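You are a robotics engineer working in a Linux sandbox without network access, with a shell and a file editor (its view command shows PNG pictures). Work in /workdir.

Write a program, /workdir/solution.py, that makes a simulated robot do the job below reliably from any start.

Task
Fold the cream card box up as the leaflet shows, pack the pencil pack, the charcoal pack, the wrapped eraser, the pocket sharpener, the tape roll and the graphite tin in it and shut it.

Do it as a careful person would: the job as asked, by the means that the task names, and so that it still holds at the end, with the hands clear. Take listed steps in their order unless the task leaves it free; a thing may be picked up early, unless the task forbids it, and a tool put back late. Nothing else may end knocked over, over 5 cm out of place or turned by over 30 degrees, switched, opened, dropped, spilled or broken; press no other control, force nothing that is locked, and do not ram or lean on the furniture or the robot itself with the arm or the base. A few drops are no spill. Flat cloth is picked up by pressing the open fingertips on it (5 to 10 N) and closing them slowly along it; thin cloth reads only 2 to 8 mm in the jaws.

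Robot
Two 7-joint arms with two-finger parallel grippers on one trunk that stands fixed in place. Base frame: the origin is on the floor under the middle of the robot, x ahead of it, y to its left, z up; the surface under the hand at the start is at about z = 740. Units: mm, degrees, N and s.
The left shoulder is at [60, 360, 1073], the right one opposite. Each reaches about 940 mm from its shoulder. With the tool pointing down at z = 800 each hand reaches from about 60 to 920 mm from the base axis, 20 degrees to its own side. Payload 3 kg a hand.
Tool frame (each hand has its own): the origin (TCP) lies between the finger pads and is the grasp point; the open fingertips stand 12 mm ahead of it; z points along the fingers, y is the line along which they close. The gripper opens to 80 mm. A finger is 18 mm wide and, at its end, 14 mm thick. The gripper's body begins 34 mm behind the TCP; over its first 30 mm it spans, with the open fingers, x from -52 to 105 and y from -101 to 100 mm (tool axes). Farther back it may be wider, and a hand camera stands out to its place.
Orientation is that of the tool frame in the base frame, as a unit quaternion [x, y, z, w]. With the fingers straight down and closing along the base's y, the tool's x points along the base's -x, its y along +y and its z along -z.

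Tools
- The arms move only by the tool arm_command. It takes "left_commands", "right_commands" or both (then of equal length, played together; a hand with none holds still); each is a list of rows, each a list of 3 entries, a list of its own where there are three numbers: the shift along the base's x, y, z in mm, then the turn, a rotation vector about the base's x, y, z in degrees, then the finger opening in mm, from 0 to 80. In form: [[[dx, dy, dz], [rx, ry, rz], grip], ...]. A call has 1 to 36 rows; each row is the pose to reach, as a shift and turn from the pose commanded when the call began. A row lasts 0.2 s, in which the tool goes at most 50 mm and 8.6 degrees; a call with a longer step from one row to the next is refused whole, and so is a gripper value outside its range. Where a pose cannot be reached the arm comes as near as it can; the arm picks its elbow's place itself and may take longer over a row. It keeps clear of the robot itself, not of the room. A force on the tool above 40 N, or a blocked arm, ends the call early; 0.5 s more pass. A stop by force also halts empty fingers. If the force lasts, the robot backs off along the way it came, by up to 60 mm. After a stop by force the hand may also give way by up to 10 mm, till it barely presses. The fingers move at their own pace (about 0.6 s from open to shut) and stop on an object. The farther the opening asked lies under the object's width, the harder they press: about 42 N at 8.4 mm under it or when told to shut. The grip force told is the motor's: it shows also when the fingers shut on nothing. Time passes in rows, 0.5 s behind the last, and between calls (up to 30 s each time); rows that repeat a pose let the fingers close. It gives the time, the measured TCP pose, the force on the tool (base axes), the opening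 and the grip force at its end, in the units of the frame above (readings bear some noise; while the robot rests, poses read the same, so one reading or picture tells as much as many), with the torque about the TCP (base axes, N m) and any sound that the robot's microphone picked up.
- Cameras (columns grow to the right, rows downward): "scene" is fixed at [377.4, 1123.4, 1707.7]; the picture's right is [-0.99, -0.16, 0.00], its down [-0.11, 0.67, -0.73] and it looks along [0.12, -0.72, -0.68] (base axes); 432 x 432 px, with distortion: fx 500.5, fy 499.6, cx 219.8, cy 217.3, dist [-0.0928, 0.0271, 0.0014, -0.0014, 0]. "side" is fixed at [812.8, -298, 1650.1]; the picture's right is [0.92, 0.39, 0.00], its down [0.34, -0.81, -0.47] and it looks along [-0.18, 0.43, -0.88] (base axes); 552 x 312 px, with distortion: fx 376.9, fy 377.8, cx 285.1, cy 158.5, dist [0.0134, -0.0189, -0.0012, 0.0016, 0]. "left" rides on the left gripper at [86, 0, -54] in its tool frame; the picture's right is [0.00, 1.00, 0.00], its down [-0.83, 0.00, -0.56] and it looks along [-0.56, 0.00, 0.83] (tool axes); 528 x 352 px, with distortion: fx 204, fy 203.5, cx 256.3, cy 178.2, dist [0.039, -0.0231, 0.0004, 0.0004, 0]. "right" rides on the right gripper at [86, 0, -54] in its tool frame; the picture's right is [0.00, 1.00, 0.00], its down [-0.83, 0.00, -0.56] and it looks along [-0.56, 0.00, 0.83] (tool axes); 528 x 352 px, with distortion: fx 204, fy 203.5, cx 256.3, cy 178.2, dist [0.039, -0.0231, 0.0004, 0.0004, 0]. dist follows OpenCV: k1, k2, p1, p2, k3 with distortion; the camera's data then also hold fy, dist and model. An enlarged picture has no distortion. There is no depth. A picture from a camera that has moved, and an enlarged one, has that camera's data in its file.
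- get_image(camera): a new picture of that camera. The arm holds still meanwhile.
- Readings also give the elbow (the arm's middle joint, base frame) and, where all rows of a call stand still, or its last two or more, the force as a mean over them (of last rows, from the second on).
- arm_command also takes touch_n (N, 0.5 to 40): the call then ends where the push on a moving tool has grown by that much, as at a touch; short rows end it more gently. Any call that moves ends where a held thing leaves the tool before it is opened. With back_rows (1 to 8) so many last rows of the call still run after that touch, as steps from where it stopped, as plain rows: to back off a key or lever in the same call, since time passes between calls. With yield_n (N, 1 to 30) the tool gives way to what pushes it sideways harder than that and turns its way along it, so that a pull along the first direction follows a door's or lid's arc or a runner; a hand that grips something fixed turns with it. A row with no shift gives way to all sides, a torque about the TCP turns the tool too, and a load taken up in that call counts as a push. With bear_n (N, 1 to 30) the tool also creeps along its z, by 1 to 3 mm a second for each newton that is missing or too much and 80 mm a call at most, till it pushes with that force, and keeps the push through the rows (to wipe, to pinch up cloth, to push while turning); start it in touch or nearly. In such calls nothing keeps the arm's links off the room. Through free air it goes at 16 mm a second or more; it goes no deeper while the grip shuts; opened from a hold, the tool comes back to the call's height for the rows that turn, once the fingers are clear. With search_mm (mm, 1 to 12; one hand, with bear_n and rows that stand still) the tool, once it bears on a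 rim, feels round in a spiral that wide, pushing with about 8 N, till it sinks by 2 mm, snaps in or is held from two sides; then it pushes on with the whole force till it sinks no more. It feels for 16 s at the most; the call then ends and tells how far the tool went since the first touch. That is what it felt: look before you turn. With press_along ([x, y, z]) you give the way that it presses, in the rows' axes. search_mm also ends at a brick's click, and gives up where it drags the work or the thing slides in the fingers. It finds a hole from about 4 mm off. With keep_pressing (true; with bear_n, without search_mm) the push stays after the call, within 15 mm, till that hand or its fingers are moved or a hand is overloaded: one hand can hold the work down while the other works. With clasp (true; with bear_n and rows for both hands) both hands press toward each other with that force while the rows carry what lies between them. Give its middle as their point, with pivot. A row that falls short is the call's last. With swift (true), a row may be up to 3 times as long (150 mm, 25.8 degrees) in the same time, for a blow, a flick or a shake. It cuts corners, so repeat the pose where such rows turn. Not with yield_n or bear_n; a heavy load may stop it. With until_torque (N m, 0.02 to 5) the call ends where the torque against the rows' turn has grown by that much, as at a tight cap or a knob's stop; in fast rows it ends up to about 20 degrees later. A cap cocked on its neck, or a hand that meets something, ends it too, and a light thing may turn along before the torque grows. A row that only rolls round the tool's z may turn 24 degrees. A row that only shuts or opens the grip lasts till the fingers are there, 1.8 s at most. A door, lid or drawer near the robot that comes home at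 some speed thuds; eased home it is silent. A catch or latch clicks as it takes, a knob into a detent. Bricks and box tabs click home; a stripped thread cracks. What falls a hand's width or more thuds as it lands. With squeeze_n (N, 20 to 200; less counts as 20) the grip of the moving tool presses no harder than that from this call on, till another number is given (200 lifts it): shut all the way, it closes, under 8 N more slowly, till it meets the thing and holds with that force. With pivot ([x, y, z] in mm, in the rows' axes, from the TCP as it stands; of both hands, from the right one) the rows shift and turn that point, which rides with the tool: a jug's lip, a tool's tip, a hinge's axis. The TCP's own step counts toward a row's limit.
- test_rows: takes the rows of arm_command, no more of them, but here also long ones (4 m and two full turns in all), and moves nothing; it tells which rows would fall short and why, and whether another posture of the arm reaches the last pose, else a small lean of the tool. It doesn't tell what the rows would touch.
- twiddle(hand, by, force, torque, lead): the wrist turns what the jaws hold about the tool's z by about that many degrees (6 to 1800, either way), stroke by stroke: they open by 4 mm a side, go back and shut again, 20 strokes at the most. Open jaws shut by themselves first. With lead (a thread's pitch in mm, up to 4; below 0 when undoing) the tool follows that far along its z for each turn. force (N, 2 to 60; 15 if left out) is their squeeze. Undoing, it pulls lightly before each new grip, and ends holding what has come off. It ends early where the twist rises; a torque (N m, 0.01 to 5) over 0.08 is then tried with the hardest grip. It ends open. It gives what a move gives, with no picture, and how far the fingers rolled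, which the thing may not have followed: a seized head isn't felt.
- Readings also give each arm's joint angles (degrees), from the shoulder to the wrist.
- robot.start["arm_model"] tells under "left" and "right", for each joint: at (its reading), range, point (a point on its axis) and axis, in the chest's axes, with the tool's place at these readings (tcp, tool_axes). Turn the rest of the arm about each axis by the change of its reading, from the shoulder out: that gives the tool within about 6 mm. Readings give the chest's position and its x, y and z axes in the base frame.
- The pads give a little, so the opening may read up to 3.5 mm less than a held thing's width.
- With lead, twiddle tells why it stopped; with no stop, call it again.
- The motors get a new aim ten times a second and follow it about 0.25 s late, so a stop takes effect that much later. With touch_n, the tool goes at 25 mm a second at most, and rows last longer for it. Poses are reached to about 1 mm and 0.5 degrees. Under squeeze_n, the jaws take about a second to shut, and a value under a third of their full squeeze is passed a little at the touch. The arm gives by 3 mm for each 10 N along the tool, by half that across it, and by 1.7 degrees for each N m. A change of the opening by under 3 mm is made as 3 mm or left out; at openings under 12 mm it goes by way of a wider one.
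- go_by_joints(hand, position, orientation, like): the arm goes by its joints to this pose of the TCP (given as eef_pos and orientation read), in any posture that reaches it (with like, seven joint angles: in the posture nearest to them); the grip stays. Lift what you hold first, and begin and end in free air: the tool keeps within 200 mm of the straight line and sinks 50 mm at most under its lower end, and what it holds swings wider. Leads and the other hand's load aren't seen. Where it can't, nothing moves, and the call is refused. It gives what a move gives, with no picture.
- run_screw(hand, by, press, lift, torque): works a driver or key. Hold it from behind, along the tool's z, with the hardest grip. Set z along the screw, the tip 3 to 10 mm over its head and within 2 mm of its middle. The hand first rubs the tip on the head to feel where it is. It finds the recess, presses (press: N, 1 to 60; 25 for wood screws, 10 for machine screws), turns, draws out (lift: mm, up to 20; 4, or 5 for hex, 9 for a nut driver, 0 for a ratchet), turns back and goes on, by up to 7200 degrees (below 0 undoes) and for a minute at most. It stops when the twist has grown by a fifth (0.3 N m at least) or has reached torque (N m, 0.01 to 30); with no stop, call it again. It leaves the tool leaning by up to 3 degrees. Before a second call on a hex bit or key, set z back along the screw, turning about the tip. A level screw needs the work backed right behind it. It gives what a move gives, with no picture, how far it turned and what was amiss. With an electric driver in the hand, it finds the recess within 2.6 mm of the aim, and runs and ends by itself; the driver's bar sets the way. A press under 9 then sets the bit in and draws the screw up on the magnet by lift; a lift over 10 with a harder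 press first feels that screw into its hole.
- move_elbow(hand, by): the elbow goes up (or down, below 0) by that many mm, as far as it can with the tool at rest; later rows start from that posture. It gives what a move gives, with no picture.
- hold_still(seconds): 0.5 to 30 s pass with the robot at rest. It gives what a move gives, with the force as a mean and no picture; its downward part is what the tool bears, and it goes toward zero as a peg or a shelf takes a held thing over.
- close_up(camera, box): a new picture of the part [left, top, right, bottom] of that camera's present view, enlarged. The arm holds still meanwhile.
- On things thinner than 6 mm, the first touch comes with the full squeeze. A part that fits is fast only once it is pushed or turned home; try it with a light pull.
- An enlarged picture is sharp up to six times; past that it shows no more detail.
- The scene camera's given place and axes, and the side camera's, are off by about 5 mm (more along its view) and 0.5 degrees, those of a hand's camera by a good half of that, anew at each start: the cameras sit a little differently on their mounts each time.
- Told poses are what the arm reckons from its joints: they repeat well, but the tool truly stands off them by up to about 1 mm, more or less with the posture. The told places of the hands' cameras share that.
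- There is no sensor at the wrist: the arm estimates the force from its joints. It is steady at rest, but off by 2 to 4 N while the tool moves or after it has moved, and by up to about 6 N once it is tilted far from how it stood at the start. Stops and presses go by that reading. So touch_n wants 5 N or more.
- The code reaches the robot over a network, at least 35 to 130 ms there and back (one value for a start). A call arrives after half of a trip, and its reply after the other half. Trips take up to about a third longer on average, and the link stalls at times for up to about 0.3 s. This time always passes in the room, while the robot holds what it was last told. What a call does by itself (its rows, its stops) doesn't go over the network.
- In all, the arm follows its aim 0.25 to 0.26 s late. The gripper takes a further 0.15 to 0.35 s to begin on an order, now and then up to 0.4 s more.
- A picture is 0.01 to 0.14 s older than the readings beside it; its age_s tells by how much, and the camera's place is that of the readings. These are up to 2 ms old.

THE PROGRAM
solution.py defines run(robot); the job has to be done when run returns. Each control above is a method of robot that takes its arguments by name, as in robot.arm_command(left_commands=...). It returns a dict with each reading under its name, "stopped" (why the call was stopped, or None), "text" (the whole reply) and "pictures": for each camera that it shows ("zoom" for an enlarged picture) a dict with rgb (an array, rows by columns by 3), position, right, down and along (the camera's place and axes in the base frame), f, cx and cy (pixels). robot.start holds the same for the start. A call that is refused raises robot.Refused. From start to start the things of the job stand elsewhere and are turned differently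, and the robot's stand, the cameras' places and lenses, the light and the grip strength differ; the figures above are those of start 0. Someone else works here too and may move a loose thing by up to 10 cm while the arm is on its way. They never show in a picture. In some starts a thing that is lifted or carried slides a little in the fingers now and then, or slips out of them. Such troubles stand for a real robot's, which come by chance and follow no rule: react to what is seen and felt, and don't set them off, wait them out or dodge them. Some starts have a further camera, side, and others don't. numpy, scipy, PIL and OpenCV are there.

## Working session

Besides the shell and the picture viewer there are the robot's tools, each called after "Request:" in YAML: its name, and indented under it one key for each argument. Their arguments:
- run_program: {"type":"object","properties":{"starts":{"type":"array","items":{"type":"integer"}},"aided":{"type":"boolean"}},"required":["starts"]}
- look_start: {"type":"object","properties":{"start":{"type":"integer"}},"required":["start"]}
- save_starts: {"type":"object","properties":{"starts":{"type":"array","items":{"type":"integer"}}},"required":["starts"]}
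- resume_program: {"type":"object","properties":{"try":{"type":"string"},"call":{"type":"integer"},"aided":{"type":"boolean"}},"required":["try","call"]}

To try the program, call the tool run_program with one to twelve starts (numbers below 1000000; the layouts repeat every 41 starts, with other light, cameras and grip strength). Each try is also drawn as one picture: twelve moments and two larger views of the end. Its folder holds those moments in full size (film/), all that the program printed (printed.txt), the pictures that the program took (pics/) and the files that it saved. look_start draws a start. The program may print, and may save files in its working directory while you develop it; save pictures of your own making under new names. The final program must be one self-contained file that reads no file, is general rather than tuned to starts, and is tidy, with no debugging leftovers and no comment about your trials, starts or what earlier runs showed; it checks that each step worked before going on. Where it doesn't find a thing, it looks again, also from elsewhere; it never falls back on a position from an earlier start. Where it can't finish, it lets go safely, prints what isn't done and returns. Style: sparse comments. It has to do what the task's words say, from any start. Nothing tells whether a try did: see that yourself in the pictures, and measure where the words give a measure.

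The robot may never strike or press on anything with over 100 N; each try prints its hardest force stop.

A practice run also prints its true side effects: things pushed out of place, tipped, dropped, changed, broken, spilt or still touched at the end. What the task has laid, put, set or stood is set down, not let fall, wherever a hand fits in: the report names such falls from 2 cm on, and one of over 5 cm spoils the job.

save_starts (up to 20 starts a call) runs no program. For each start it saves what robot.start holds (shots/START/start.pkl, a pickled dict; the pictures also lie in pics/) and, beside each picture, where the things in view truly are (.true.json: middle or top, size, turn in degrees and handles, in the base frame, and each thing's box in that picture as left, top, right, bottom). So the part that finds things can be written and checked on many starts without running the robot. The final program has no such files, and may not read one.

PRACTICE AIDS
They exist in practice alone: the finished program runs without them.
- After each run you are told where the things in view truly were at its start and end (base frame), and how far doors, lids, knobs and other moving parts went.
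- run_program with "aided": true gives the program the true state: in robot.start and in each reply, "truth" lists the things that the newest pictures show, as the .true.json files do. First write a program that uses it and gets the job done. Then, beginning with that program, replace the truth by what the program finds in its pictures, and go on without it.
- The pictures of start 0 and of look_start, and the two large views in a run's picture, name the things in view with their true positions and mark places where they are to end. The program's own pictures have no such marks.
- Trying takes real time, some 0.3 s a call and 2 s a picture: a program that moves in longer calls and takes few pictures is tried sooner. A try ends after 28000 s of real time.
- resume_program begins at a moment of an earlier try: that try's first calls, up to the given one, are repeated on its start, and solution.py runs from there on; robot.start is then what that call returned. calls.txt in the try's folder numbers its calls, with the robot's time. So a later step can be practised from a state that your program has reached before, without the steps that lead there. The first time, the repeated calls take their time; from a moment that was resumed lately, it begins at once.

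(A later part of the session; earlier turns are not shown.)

```bash
cd /workdir; cat build.py dev.py dry.py lg.sh
```

```text
"""build.py final | dev [last=N] [run=061_start3 call=57] [keep=1]"""
import sys,glob,pickle,base64,re
a=dict(x.split('=') for x in sys.argv[2:])
src=''.join(open(f).read() for f in sorted(glob.glob('/workdir/prog/[a-z]_*.py'))).rstrip()+'\n'
if sys.argv[1]=='final':
    src=''.join(l for l in src.splitlines(True) if not l.rstrip().endswith('#D'))
else:
    st=''
    if 'run' in a:
        d=sorted(glob.glob(f"/workdir/runs/{a['run']}*"))[0]; S=pickle.load(open(d+'/states.pkl','rb'))
        st=base64.b64encode(S[int(a['call'])]).decode()
    src+=f"\n\nSTATE={st!r}\nLAST={a.get('last',99)}\nKEEP={a.get('keep',0)}\n"+open('/workdir/dev.py').read()
open('/workdir/solution.py','w').write(src)
compile(src,'solution.py','exec'); print(len(src.splitlines()),'lines')


# ================================================================ development harness
import pickle, base64, json, time, zlib, traceback
np.set_printoptions(precision=1, suppress=True, linewidth=220)
LOG = open('log.txt', 'w')
REP = open('replies.txt', 'w')
SHORT = {'right side': 'Rs', 'left side': 'Ls', 'right front ear': 'RF', 'left front ear': 'LF', 'right back ear': 'RB',
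         'left back ear': 'LB', 'front wall': 'fw', 'wall top': 'wt', 'inner wall': 'iw', 'back wall': 'bw', 'lid': 'lid',
         'left lid wing': 'Lw', 'right lid wing': 'Rw', 'lid flap': 'flap', 'left wing': 'Lw', 'right wing': 'Rw', 'flap': 'flap',
         'left tab': 'Lt', 'right tab': 'Rt'}
DEV = dict(n=0, T={}, fresh=[], views=[], states={}, t=0, job=None, t0=time.time())


def log(*a):
    print(f"{DEV['n']:3d} {DEV['t']:5.0f}", *a, file=LOG, flush=True)


def note(r):
    print(json.dumps({'n': DEV['n'], **{k: v for k, v in r.items() if k not in ('pictures', 'arm_model')}}, default=str), file=REP, flush=True)
    DEV['t'] = r.get('time_s', DEV['t'])
    DEV['fresh'] = r.get('truth') or []
    DEV['T'].update({t['name']: t for t in DEV['fresh']})


class Proxy:
    def __init__(self, robot):
        self._r, self.start, self.Refused = robot, dict(robot.start), robot.Refused
        note(robot.start)

    def __getattr__(self, name):
        def call(**k):
            r = getattr(self._r, name)(**k)
            DEV['n'] += 1
            note(r)
            extra = [l for l in r['text'].split('\n') if l and not l.startswith(('time_s', 'left_', 'right_', 'chest', 'left joints', 'right joints', 'stops so far'))]
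            if extra and name != 'get_image':
                log('   >>', name, ' | '.join(extra)[:300])
            DEV['picture'] = r.get('pictures')
            return r
        return call


def true_good(good, place):
    t = DEV['T'].get(good.name)
    return '' if not t else f"err {place[:3] - vec(*t['centre'][:2], t['foot_top_z'][0])} {wrap(place[3] - t['yaw'], 180):.0f} tilt {t['tilt']}"


def truth(box=None):
    box, t = box or DEV['job'].box, DEV['T'].get('cream card box')
    if not t:
        return ''
    c = box.local(vec(*t['centre']))
    return (f"box{c[:2]}{wrap(t['yaw'] - box.place[2]):.1f}/{t['tilt']} "
            + ' '.join(f"{k}={v:.0f}" for k, v in sorted((SHORT[x['name'][15:]], x['now']) for x in DEV['fresh'] if abs(x.get('now', 0)) > 1)))


def st(tag=''):
    j = DEV['job']
    log(f"{tag:9s} L{j.tip('left')}{j.force('left')}{j.width('left'):.0f} R{j.tip('right')}{j.force('right')}{j.width('right'):.0f}", truth())


def belief(b=None):
    b = b or DEV['job'].box
    return f"{b.place} " + ' '.join(f'{k}={v:.0f}' for k, v in sorted((SHORT[k], v) for k, v in b.folds.items() if abs(v) > .3))


_view = Rig.view


def _dev_view(self, hand):
    v = _view(self, hand)
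    position, r = self.tcp(hand)
    p = dict(DEV['picture'][hand])
    p['rgb'] = cv2.imencode('.png', p['rgb'])[1].tobytes() if KEEP else None
    DEV['views'].append(dict(n=DEV['n'], picture=p, hand=hand, tip=position + r @ TIP, rotation=r, opening=self.width(hand),
                             trim=self.trims[hand].copy(), place=self.box.place, folds=dict(self.box.folds), truth=dict(DEV['T']),
                             tcp={h: self.tcp(h) for h in HANDS}))
    return v


Rig.view = _dev_view


def checkpoint(job, index):
    DEV['states'][DEV['n']] = zlib.compress(pickle.dumps((index, DEV['n'], DEV['T'], {k: freeze(v) for k, v in job.__dict__.items() if k != 'robot'})))
    pickle.dump(DEV['states'], open('states.pkl', 'wb'))
    pickle.dump(DEV['views'], open('views.pkl', 'wb'))


def freeze(v):
    if isinstance(v, Good):
        return ('GOOD', v.name)
    if type(v).__module__ == Box.__module__ and hasattr(v, '__dict__'):
        return ('OBJ', type(v).__name__, freeze(v.__dict__))
    if type(v) is dict:
        return {freeze(k): freeze(x) for k, x in v.items() if k not in ('pictures', 'arm_model')}
    if type(v) is list:
        return [freeze(x) for x in v]
    return v


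def thaw(v):
    if type(v) is tuple and len(v) == 2 and isinstance(v[0], str) and v[0] == 'GOOD':
        return next(g for g in GOODS if g.name == v[1])
    if type(v) is tuple and len(v) == 3 and isinstance(v[0], str) and v[0] == 'OBJ':
        o = object.__new__(globals()[v[1]])
        o.__dict__.update(thaw(v[2]))
        return o
    if type(v) is dict:
        return {thaw(k): thaw(x) for k, x in v.items()}
    if type(v) is list:
        return [thaw(x) for x in v]
    return v


def run(robot):
    robot, first = Proxy(robot), 0
    if STATE:
        first, DEV['n'], DEV['T'], state = pickle.loads(zlib.decompress(base64.b64decode(STATE)))
        job = object.__new__(Job)
        job.__dict__.update(thaw(state), robot=robot)
    else:
        job = Job(robot)
    DEV['job'] = job
    try:
        for index, (what, step) in enumerate(job.steps()):
            if index < first or index >= LAST:
                continue
            checkpoint(job, index)
            log('=====', index, what, f"(real {time.time() - DEV['t0']:.0f} cpu {time.process_time():.0f})")
            job.persist(step)
        checkpoint(job, index + 1)
        log('===== END', belief(), '|', truth(), f"(real {time.time() - DEV['t0']:.0f})")
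    except Trouble as trouble:
        log('GAVE UP', trouble)
        print('not done:', what, trouble)
    except Exception:
        log(traceback.format_exc())
        print('CRASH', traceback.format_exc()[-300:])
    pickle.dump(DEV['views'], open('views.pkl', 'wb'))
"""kinematic dry run: dry.py [-v] starts..."""
import pickle,json,time,sys,glob,os,traceback
for f in sorted(glob.glob('/workdir/prog/[a-z]_*.py')): exec(compile(''.join(l if not l.rstrip().endswith('#D') or "log('  s" in l and 'spot' not in l or "log('  r" in l or "log('  n" in l or "log('  go" in l or 'TROUBLE' in l else '\n' for l in open(f)),f,'exec'))
np.set_printoptions(precision=1,suppress=True,linewidth=200)
OUT=[]
def log(*a): OUT.append(' '.join(map(str,a)))
def st(*a): pass
LAY={'pencil pack':(0,95),'charcoal pack':(-10,33),'wrapped eraser':(-48,-28),'pocket sharpener':(48,-28),'tape roll':(-48,-92),'graphite tin':(48,-92)}
class Refused(Exception): pass
class Fake:
    Refused=Refused
    def __init__(s,st):
        s.start=st; s.arms={h:Arm(st,h) for h in HANDS}; s.q={h:vec(*st[h+'_joint angles']) for h in HANDS}
        s.cmd={h:(vec(*st[h+'_eef_pos']),Rotation.from_quat(st[h+'_orientation']).as_matrix()) for h in HANDS}
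        s.g={h:80 for h in HANDS}; s.t=0; s.reset()
    def reset(s): s.room=99; s.gap=999
    def reply(s,text='click click'):
        r={'stopped':None,'text':text,'time_s':s.t}
        for h in HANDS:
            p,R=s.cmd[h]; r[h+'_eef_pos']=p.tolist(); r[h+'_orientation']=Rotation.from_matrix(R).as_quat().tolist()
            r[h+'_joint angles']=s.q[h].tolist(); r[h+'_grip_width']=s.g[h]; r[h+'_wrist_force']=[0,0,0]
        return r
    def arm_command(s,left_commands=None,right_commands=None,**k):
        C={h:c for h,c in zip(HANDS,(left_commands,right_commands)) if c}; c0=dict(s.cmd); n=len(next(iter(C.values()))); assert n<=36
        text='click click'
        for i in range(n):
            for h,c in C.items():
                d,t,g=c[i]; assert 0<=g<=80,g
                p,R=c0[h][0]+d,turn(t)@c0[h][1]
                assert norm(p-s.cmd[h][0])<=50,norm(p-s.cmd[h][0]); assert norm(rotvec(R@s.cmd[h][1].T))<=8.6
                q=s.arms[h].follow(s.q[h],p,R)
                if q is None or s.arms[h].room(q)<-3: text='out of reach'; log('OUT OF REACH',h,p,q); break
                s.q[h]=q; s.cmd[h]=p,R; s.g[h]=g; s.room=min(s.room,s.arms[h].room(q))
            if text=='out of reach': break
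            if i%3==0 or i==n-1: s.gap=min(s.gap,gap(*(s.arms[h].balls(s.q[h]) for h in HANDS)))
        s.t+=.2*n+.65
        return s.reply(text)
    def go_by_joints(s,hand,position,orientation,like):
        R=Rotation.from_quat(orientation).as_matrix(); q=s.arms[hand].follow(vec(*like),vec(*position),R)
        if q is None: raise Refused('no')
        s.t+=1+abs(q-s.q[hand]).max()/40; s.q[hand]=q; s.cmd[hand]=vec(*position),R
        return s.reply()
class Dry(Job):
    def look(s,*n): return 0
    def look_over(s): s.go({h:s.parked(h) for h in HANDS})
    def spot(s,*a): return True
    def view(s,h): return None
    def width(s,h):
        g=s.last[h+'_grip_width']
        return g if g else {'pack':30,'roll_front':9}.get(sys._getframe(1).f_code.co_name,0)
    def pinch(s,o,*a,**k): s.grip(o,wait=4,**k)
    def lift(s,*a):
        try: Job.lift(s,*a[:3],a[3][:1],*a[4:])
        except Trouble as t:
            if 'pad' not in str(t): raise
    def press(s,*a):
        try: Job.press(s,*a)
        except Trouble as t:
            if 'held down' not in str(t): raise
def mk(n):
    st=pickle.load(open(f'/workdir/shots/{n}/start.pkl','rb')); T={}
    for f in glob.glob(f'/workdir/shots/{n}/pics/*.true.json'): T.update({t['name']:t for t in json.load(open(f))['things']})
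    j=Dry(Fake(st)); t=T['cream card box']; j.box=Box((*t['centre'][:2],t['yaw']))
    t=T.get('goods tray'); known={25:(690,-260,84)}
    tray=Box((*t['centre'][:2],t['yaw']) if t else known.get(n,(560,j.box.place[1]-400 if j.box.place[1]>60 else -380,20)))
    j.places={g:vec(*tray.world((*LAY[g.name],5)),tray.place[2]) for g in GOODS}
    j.surround=S=Surround([],View(st['pictures']['scene']),{},j.box,[j.places[g] for g in GOODS])
    tall=np.zeros((len(S.XS),len(S.YS)),np.uint8); tall[S.XS>max(790,S.edge+520,j.box.rim()[:,0].max()+35)]=1; tall[:,S.YS<-560]=1
    S.room=np.minimum(cv2.distanceTransform(1-tall,cv2.DIST_L2,5),100)*S.CELL
    return j
def one(n):
    OUT.clear(); j=mk(n); t0=time.process_time(); R=j.robot; summ=[]; 
    sl=j.slide
    def slide(t): summ.append(f'>{t[0]:.0f},{t[1]:.0f},{t[2]:.0f}'); sl(t)
    j.slide=slide
    for i,(what,step) in enumerate(j.steps()):
        if i==0 or i>=int(os.environ.get('LAST',99)): continue
        R.reset(); log('==',i,what,f'{R.t:.0f}'); c=time.process_time()
        try: j.persist(step,tries=1)
        except Trouble as t: summ.append(f'!!{i}:{t}'); break
        except Exception: summ.append(traceback.format_exc()[-700:]); break
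        log(f'   room {R.room:.0f} gap {R.gap:.0f} cpu {time.process_time()-c:.0f}')
        if R.room<2 or R.gap<6: summ.append(f'[{i}:r{R.room:.0f}g{R.gap:.0f}]')
    return n,f'edge {j.surround.edge:.0f} t {R.t:.0f} cpu {time.process_time()-t0:.0f}',' '.join(summ),'\n'.join(OUT)
if __name__=='__main__':
    from multiprocessing import Pool
    v='-v' in sys.argv; N=[int(a) for a in sys.argv[1:] if a!='-v'] or range(40)
    with Pool(2) as P:
        for r in P.imap(one,N): print(*r[:3],'\n'+r[3] if v else '',flush=True)
#!/bin/sh
# lg.sh run from to : log of steps from..to, with folds that are done left out
awk -v a=$2 -v b=$3 '/=====/{s=$4; if(s=="END")s=99} s>=a&&s<=b' runs/$1*/log.txt | grep -v '   go \[' | sed -E "$( [ $2 -ge 7 ] && echo 's/ (LB|LF|Ls|RB|RF|Rs)=[0-9-]+//g;' ) $( [ $2 -ge 8 ] && echo 's/ (fw|iw|wt|Lt|Rt)=[0-9-]+//g;' ) s/\. / /g; s/\.\]/]/g; s/ +/ /g; s/\[ /[/g; s/ \]/]/g" | cut -c1-${4:-200}
```

```bash
cd /workdir; grep -n "^def " exp/steps.py; sed -n '/^def wings/,$p' exp/steps.py; ./lg.sh 061_start10 7 7 220 | head -70
```

```text
3:def meet(ang,panel,p,d,R,g,f,push=0):
11:def spot(ang,panel,x,y,z=0):
13:def mv(b,m,work=None,hold_=None,**kw):
16:def press(b,h,p,R,g,force,push=(0,0)):
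25:def lift(b,h,hinge,u,L,Rg,pre,top,t=2.5,need=5):
40:def side(b,m):
63:def ear(b,m,e,top=152,hold=15,r=46,sa=90,a0=-30):
78:def wall_pose(m,g,up=0,sa=90,y=0,yaw=270):
81:def ears(b,m,**kw):
90:def front_path(x=28,g=42):
104:def front(b,X=28):
119:def slide(b,h,x,y,yaw,v=20,w=5):
127:def pack(b):
142:def front_hold(t=0,g=0,z=25,x=0,yaw=0):
144:def scoop(a,lean=45,r=229,k=15):
147:def flap_pose(bw,lid,f,g,d=8,yaw=0):
150:def raise_lid(b):
161:def crease_flap(b,top=100):
172:def lid_state(b):
179:def wing_pose(m,bw,lid,a,g,r=19,n=0,y=234,tilt=15):
183:def wings(b,top=108):
196:def fork(b,g=0):
206:def shut(b,h,g,hold=4,**kw):
212:def wings2(b,top=108):
228:def pusher(bw,lid,r,lean=65,g=0,push=0):
233:def tucker(th,f,r,lean=32,g=50,push=0):
236:def stopper(d=0,lean=62,g=50,z=46):
238:def settle(b,n=2,tol=.7,lim=12,**P):
244:def to_B(b,x=520,y=200,yaw=-15):
251:def close(b,r=52):
273:def claw(th,yaw=0,d=(0,0),g=70,x=0):
276:def corner(y,z,lean=50,g=50):
278:def close2(b):
def wings(b,top=108):
    bw,lid=lid_state(b)
    P=lambda m,*a,**k: wing_pose(m,bw,lid,*a,**k)
    both_=lambda *a,**k: {HAND[m]:P(m,*a,**k) for m in (1,-1)}
    stage(b,**{HAND[m]:[[P(m,20,70,90)]+[P(m,a,0) for a in (12,45,80,top)]+[P(m,0,0,-22)]] for m in (1,-1)}); b.q()
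    b.pic('left'); b.pic('right')
    b.move(**both_(12,70),v=15); b.move(left=(None,None,0),right=(None,None,0),hold=4); b.st('pinch')
    for m in (1,-1):
        b.move(**{HAND[m]:[P(m,a,0) for a in np.linspace(12,top,13)[1:]]},w=8.5,hold=15); b.st('top'); b.q()
        b.move(**{HAND[m]:[P(m,a,0) for a in np.linspace(top,45 if m>0 else 60,9)[1:]]},w=8.5,hold=1); b.st('back')
    b.move(right=[P(1,a,0) for a in (52,60)],w=8.5)
    b.move(left=(None,None,40),right=(None,None,40),hold=3)
    b.move(**both_(60,40,65),v=15); b.st('free'); b.pic('left'); b.pic('right')
def fork(b,g=0):
    bw,lid=lid_state(b)
    both_=lambda *a,**k: {HAND[m]:wing_pose(m,bw,lid,*a,**k) for m in (1,-1)}
    b.move(**both_(30,44,65),v=20); b.move(**both_(0,44,35,n=4),v=20,hold=1); b.st('side'); b.pic('left')
    b.move(**both_(0,44,-5,n=4),v=5,hold=1); b.st('d5'); lid_state(b)
    b.move(**both_(0,26,-5,n=13),v=3,hold=3); b.st('26')
    b.move(**both_(0,26,-22,n=13),v=4,hold=1); b.st('d22')
    b.move(**both_(0,14,-22,n=13),hold=4,squeeze_n=20); b.st('14')
    b.move(**both_(0,g,-22,n=13),hold=18); b.st('shut'); log(b.last['left_grip_width'],b.last['right_grip_width']); b.pic('left')
    b.move(**both_(0,26,-22,n=13),hold=3); b.move(**both_(0,26,40,n=13),v=10); b.pic('left'); b.pic('right'); b.st('out'); lid_state(b); b.pic('scene')
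def shut(b,h,g,hold=4,**kw):
    b.strict=False
    for i in range(3):
        c=b.cmd[h]
        if not b.move(**{h:(None,None,g)},hold=hold,**kw)['stopped']: break
    b.strict=True
def wings2(b,top=108):
    bw,lid=lid_state(b)
    P=lambda m,*a,**k: wing_pose(m,bw,lid,*a,**k)
    for m in (1,-1):
        h=HAND[m]
        b.move(**{h:[P(m,a,0) for a in np.linspace(12,top,13)[1:]]},w=8.5,hold=8); b.st('top'); b.q()
        b.move(**{h:[P(m,a,0) for a in np.linspace(top,60,7)[1:]]},w=8.5,hold=1)
        b.move(**{h:(None,None,46)},hold=3)
        b.move(**{h:[P(m,60,46,60),P(m,30,46,60),P(m,0,46,40,n=4)]},v=15,hold=1); b.st('side'); b.pic(h)
        b.move(**{h:P(m,0,46,-12,n=4)},v=5,hold=1); b.st('d12')
        b.strict=False; b.move(**{h:P(m,0,26,-12,n=11)},v=3,hold=3); b.strict=True; b.st('26')
        b.move(**{h:P(m,0,26,-28,n=11)},v=4,hold=1); b.st('d28')
        shut(b,h,16); b.st('16'); b.move(**{h:P(m,0,16,-28,n=5)},v=3); b.st('n5')
        shut(b,h,0,hold=10); b.st('shut'); log(b.last[h+'_grip_width']); b.pic(h); lid_state(b)
    b.move(left=(None,None,30),right=(None,None,30),hold=3); b.st('open')
    b.move(**{HAND[m]:[P(m,0,30,-15,n=10),P(m,0,30,45,n=10)] for m in (1,-1)},v=8); b.pic('left'); b.pic('right'); b.st('out'); lid_state(b); b.pic('scene')
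def pusher(bw,lid,r,lean=65,g=0,push=0):
    """left fingertips on the lid's outer face, r from its hinge"""
    ang={'bw':bw,'lid':lid}; R=tool(270,-lean); n=panel_T(ang)['lid'][0][:,2]
    c=R.apply(V(9,0,0))*np.clip((180-lean-bw-lid)/10,-1,1)
    return (meet(ang,'lid',spot(ang,'lid',0,123.6+r)-c-40*n,n,R,g,1,push),R,g)
def tucker(th,f,r,lean=32,g=50,push=0):
    ang={'bw':90,'lid':th,'flap':f}; R=tool(90,-lean); n=panel_T(ang)['flap'][0][:,2]
    return (spot(ang,'flap',0,266.8+r)+push*n-R.apply(V(9,0,0)),R,g)
def stopper(d=0,lean=62,g=50,z=46):
    R=tool(90,-lean); return (V(0,-77.8-d,z)-R.apply(V(9,0,0)),R,g)
def settle(b,n=2,tol=.7,lim=12,**P):
    """correct for the arm's give"""
    for i in range(n):
        e={h:q[0]-b.local(h)[0] for h,q in P.items()}
        if max(np.linalg.norm(x) for x in e.values())<tol: break
        b.move(**{h:(b.local(h,True)[0]+e[h],) for h in P},v=3,hold=2)
def to_B(b,x=520,y=200,yaw=-15):
    b.move(left=up(b.local('left',True),150),right=up(b.local('right',True),150))
    b.joints('left',V(450,520,1000),tool(180))
    k=stage(b,right=[[front_hold(0,30,150),front_hold(0,30)]]); b.pic('right'); b.frame()
    b.move(right=front_hold(0,30),v=20); b.move(right=(None,None,0),hold=4,squeeze_n=200); b.st('pinch')
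    slide(b,'right',x,y,yaw)
    b.move(right=(None,None,30),hold=3); b.move(right=up(b.local('right',True),100),v=30); b.pic('right'); b.frame()
def close(b,r=52):
    bw=37
    P=[pusher(*a) for a in ((bw,0,132),(46,2,131),(55,3,130),(65,5,128),(75,6,125),(80,6,90),(86,6,65),(90,10,r),(90,20,r),(90,30,r),(90,40,r),(90,50,r),(90,60,r),(90,68,r))]
    p0=(P[0][0]+V(0,30,-10),*P[0][1:])
    stage(b,left=[[up(p0,100),p0]+P[::3]],right=[[up(stopper(15),80),stopper(),tucker(68,104,25)]]); b.q(); b.pic('scene')
    b.move(left=p0,right=stopper(15),v=20); b.move(left=P[0],right=stopper(0.5),v=8,hold=1); b.st('touch'); b.pic('right')
    for i,j in ((1,5),(5,8),(8,10),(10,12),(12,14)):
        b.move(left=P[i:j],v=10 if j<11 else 4,hold=1); b.st(f'p{j}')
    settle(b,left=P[-1]); b.pic('right'); b.st('68')
    t0=tucker(68,56,30)
    b.move(right=[stopper(30),(t0[0]+V(0,-22,-5),*t0[1:]),(t0[0]+V(0,-8,8),)],v=12); b.st('away'); b.pic('right')
    b.move(right=t0,v=5,hold=1); b.st('t56')
    for f,rr,k in ((70,29,2),(85,28,4),(104,25,7)):
        b.move(right=tucker(68,f,rr,push=k),v=3,hold=2); b.st(f't{f}')
    b.pic('right')
    for th,f,rr in ((73,104,23),(78,100,19)):
        b.move(left=pusher(90,th,r,push=5),right=tucker(th,f,rr,push=7),v=3,hold=2); b.st(f'd{th}')
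    b.move(right=(b.local('right',True)[0]+V(0,-25,10),),v=5,hold=1); b.st('off'); b.pic('right')
    top=lambda z:(V(0,-50,z),tool(90,-25),50)
    b.move(right=[up(b.local('right',True),35),top(100),top(84)],v=12); b.move(right=top(50),v=3,hold=8); b.st('press')
    b.move(right=top(150),left=up(b.local('left',True),100),v=15); b.pic('right'); b.st('free')
    b.r.hold_still(seconds=20); b.n+=1; b.pic('right'); b.pic('scene'); b.st('later')
def claw(th,yaw=0,d=(0,0),g=70,x=0):
    n=V(cos(th),sin(th)); lam=np.degrees(np.arccos((V(1.3,-6.9)@n-1.3)/g))-th
    return (V(x,77.8+d[0]-g/2*cos(lam),41.5+d[1]+g/2*sin(lam)),Rx(-lam)*tool(yaw),g)
def corner(y,z,lean=50,g=50):
    R=tool(90,-lean); return (V(0,y,z)-R.apply(V(9,0,0)),R,g)
def close2(b):
    p=b.local('left',True)[0]
    b.move(left=[(p+V(0,30,12),),(p+V(0,80,40),)],v=12,hold=1); b.st('rel'); lid_state(b)
    y=180*stage(b,left=[[claw(50,y,(70,60)),claw(50,y),claw(90,y)] for y in (0,180)])['left']; b.q(); b.pic('left'); b.st('staged')
    b.move(left=[claw(50,y,(40,15)),claw(50,y,(15,0)),claw(50,y,(0,0))],v=8,hold=1); b.st('c50')
    b.move(left=[claw(a,y,(-1,0)) for a in (56,62,67)],v=4,w=3,hold=2); b.st('c67'); b.pic('right')
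    b.move(right=[stopper(30),corner(-105,90),corner(-90,93)],v=12); b.st('away')
    for yy,z in ((-83,92),(-74,88),(-65,85),(-56,84)):
        b.move(right=corner(yy,z),v=3,hold=2); b.st(f't{yy}')
    b.pic('right')
    for th,z in ((73,75),(79,66)):
        b.move(left=claw(th,y,(-1,0)),right=corner(-57,z),v=3,w=2,hold=2); b.st(f'd{th}')
    b.move(right=corner(-90,70),v=5,hold=1); b.st('off'); b.pic('right')
    b.move(left=[claw(a,y,(-1,0)) for a in (85,91,95)],v=3,w=2,hold=2); b.st('c95')
    b.move(left=[claw(90,y,(10,10)),claw(90,y,(90,100))],v=15,hold=3); b.st('left up')
    top=lambda z:(V(0,-55,z),tool(90,-50),50)
    b.move(right=[corner(-90,90),top(80)],v=12); b.move(right=top(52),v=3,hold=8); b.st('press')
    b.move(right=top(150),v=15); b.pic('right'); b.st('free')
    b.r.hold_still(seconds=20); b.n+=1; b.pic('right'); b.pic('scene'); b.st('later')
180 323 ===== 7 roll the front wall over (real 496 cpu 33)
180 323 stage 7 [30 23 15 119 -7 37 -117] [-52 1 60 152 -9 22 2]
185 332 look [518.4 199.4 -14.4] [304.4 526] | box[-0.6 0.5]0.4/0 wt=1
189 339 press L[-45.1 83.5 4.1][-3.2 4.9 29.3]79 R[1.3 -142.7 132.5][1 -1.1 0.5]80 box[-0.6 0.5]0.4/0 wt=1
190 339 look [517.6 198.1 -14.3] [87.8 153] | box[-0.1 1.9]0.3/0 wt=1
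194 347 pre L[-45 83.3 4.2][-2.4 5 28.6]79 R[-0.3 -135.2 2][-1.1 -14.3 7.4]80 box[-0.3 -0.5]0.4/0 wt=1
196 356 lifted L[-44.9 83.5 4.1][-2.6 5.3 29.1]79 R[-0.2 -83.9 83.9][0.8 -4.7 2.1]80 box[-0.6 0.5]0.4/0 fw=49 iw=10 wt=14
202 377 rolled L[-44.7 83.2 4.1][-1.5 4.2 28.3]79 R[30.6 -67.8 19.1][-1.1 -0.8 12]21 box[0.7 -0.2]0.4/0 fw=90 iw=61 wt=97
203 379 shut L[-44.8 83.2 4.9][2.8 4.1 17.9]79 R[30.3 -68.7 19.3][-1.5 1.8 14.1]20 box[0.7 -0.2]0.4/0 fw=89 iw=64 wt=96
204 380 z3 L[-44.9 83.1 4.9][2.2 3.8 18.1]79 R[30.3 -68.9 19.3][1.1 4.5 7.8]20 box[-0.3 -0.5]0.4/0 fw=89 iw=64 wt=95
205 382 z6 L[-44.8 83 4.8][2.1 3.3 18.2]79 R[30.1 -69.3 19.3][0 4.4 3]20 box[-0.3 -0.5]0.4/0 fw=89 iw=65 wt=94
206 383 z9 L[-45.2 82.5 4.7][1.4 2.1 17.9]80 R[29.3 -70.7 19.4][-1.5 3.6 -1.8]19 box[-1 -1.7]-0.6/0 fw=89 iw=66 wt=94
207 384 z12 L[-45.3 82.2 5][1 1.6 19.1]80 R[29.1 -71.3 21.1][-0.7 3.5 -5.1]19 box[-1 -1.7]-0.6/1 fw=89 iw=72 wt=90
207 384 !! TROUBLE the inner wall did not go home
207 384 L[-45.3 82.2 5][1 1.6 19.1]80 R[29.1 -71.3 21.1][-0.7 3.5 -5.1]19 box[-1 -1.7]-0.6/1 fw=89 iw=72 wt=90
219 404 over [515.3 197.8 -15.1] fw=46 iw=42 wt=59 [627.7 1161] | box[0.6 0.3]0.1/0 fw=51 iw=41 wt=54
219 404 stage 7 [30 21 15 120 -7 38 -116] [-50 -2 60 153 -1 23 -4]
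224 437 look [516.6 197.8 -15] fw=49 iw=41 wt=58 [345.9 509] | box[-0.6 0]-0.0/0 fw=51 iw=41 wt=54
228 444 press L[-45.8 85.1 4.4][-0.1 5.9 27.6]79 R[-2 -142.7 140.2][0.2 -0.9 0]80 box[-0.6 0]-0.0/0 iw=41 wt=54
229 444 look [515.9 198.1 -15.4] fw=49 iw=40 wt=57 [44.6 83] | box[0.1 -0.1]0.4/0 iw=41 wt=54
234 461 >> arm_command stopped in row 27 (right hand): the force on the tool passed its limit at 59 N (the readings are from after the stop); the commanded pose is now the measured one
234 461 !! TROUBLE a move was stopped (stopped in row 27 (right hand): the force on the tool passed its limit at 59 N (the readings are from after the stop); the commanded pose is now the measured one)
234 461 L[-45 84.7 4.3][0.7 2.5 5.5]80 R[30.2 -54.7 49.4][-2.4 -3.8 18.6]35 box[-0.4 -0.9]-0.0/0 fw=56 iw=50 wt=70
246 480 over [515.2 197.1 -15.1] fw=46 iw=40 wt=62 [658.6 1139] | box[0.8 0.1]0.1/0 fw=51 iw=41 wt=54
246 480 stage 7 [30 21 15 120 -7 37 -116] [-50 -2 60 153 -1 23 -4]
251 513 look [516.8 196.7 -14.9] fw=46 iw=40 wt=61 [327.7 512] | box[-0.8 0]-0.1/0 fw=51 iw=41 wt=54
255 520 press L[-46 84.6 4.7][-2.8 4.4 28.1]79 R[-1.8 -142.6 140.2][0.4 -1.1 0.7]80 box[-0.8 0]-0.1/0 iw=41 wt=54
256 520 look [515.3 199.3 -15.3] fw=47 iw=39 wt=61 [49.3 99] | box[1.3 -2.1]0.3/0 iw=41 wt=54
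261 537 >> arm_command stopped in row 26 (right hand): the force on the tool passed its limit at 44 N (the readings are from after the stop); the commanded pose is now the measured one
261 537 !! TROUBLE a move was stopped (stopped in row 26 (right hand): the force on the tool passed its limit at 44 N (the readings are from after the stop); the commanded pose is now the measured one)
261 537 L[-45.1 84.4 5][-0.9 1.3 1.9]80 R[31 -56.3 48.7][-0.6 -2.5 4.2]40 box[0.2 0.3]-0.1/0 fw=53 iw=50 wt=70
273 555 over [516.7 196.1 -14.9] fw=48 iw=45 wt=54 [644.8 1087] | box[0.1 0.9]-0.1/0 fw=50 iw=41 wt=54
273 555 stage 7 [30 21 15 120 -7 38 -116] [-50 -3 60 153 -0 23 -4]
278 587 look [517.9 196.6 -14.7] fw=47 iw=45 wt=54 [355.4 530] | box[-1 0.2]-0.3/0 fw=50 iw=41 wt=54
282 594 press L[-45.7 85.7 4.4][0.5 4.9 26.3]79 R[-1.8 -143.7 142.2][1 -1.6 1.1]80 box[-0.7 -0.8]-0.3/0 iw=41 wt=54
283 594 look [516.9 197 -15.2] fw=48 iw=44 wt=54 [42.6 104] | box[0.4 -0.9]0.2/0 iw=41 wt=54
288 612 >> arm_command stopped in row 26 (right hand): the force on the tool passed its limit at 45 N (the readings are from after the stop); the commanded pose is now the measured one
288 612 !! TROUBLE a move was stopped (stopped in row 26 (right hand): the force on the tool passed its limit at 45 N (the readings are from after the stop); the commanded pose is now the measured one)
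288 612 L[-45 85.4 4.6][0 2 3.7]80 R[31 -55.8 48.9][-0.2 -1.9 4.8]40 box[0.2 -0.5]-0.3/0 fw=53 iw=50 wt=70
288 612 GAVE UP a move was stopped (stopped in row 26 (right hand): the force on the tool passed its limit at 45 N (the readings are from after the stop); the commanded pose is now the measured one)
```

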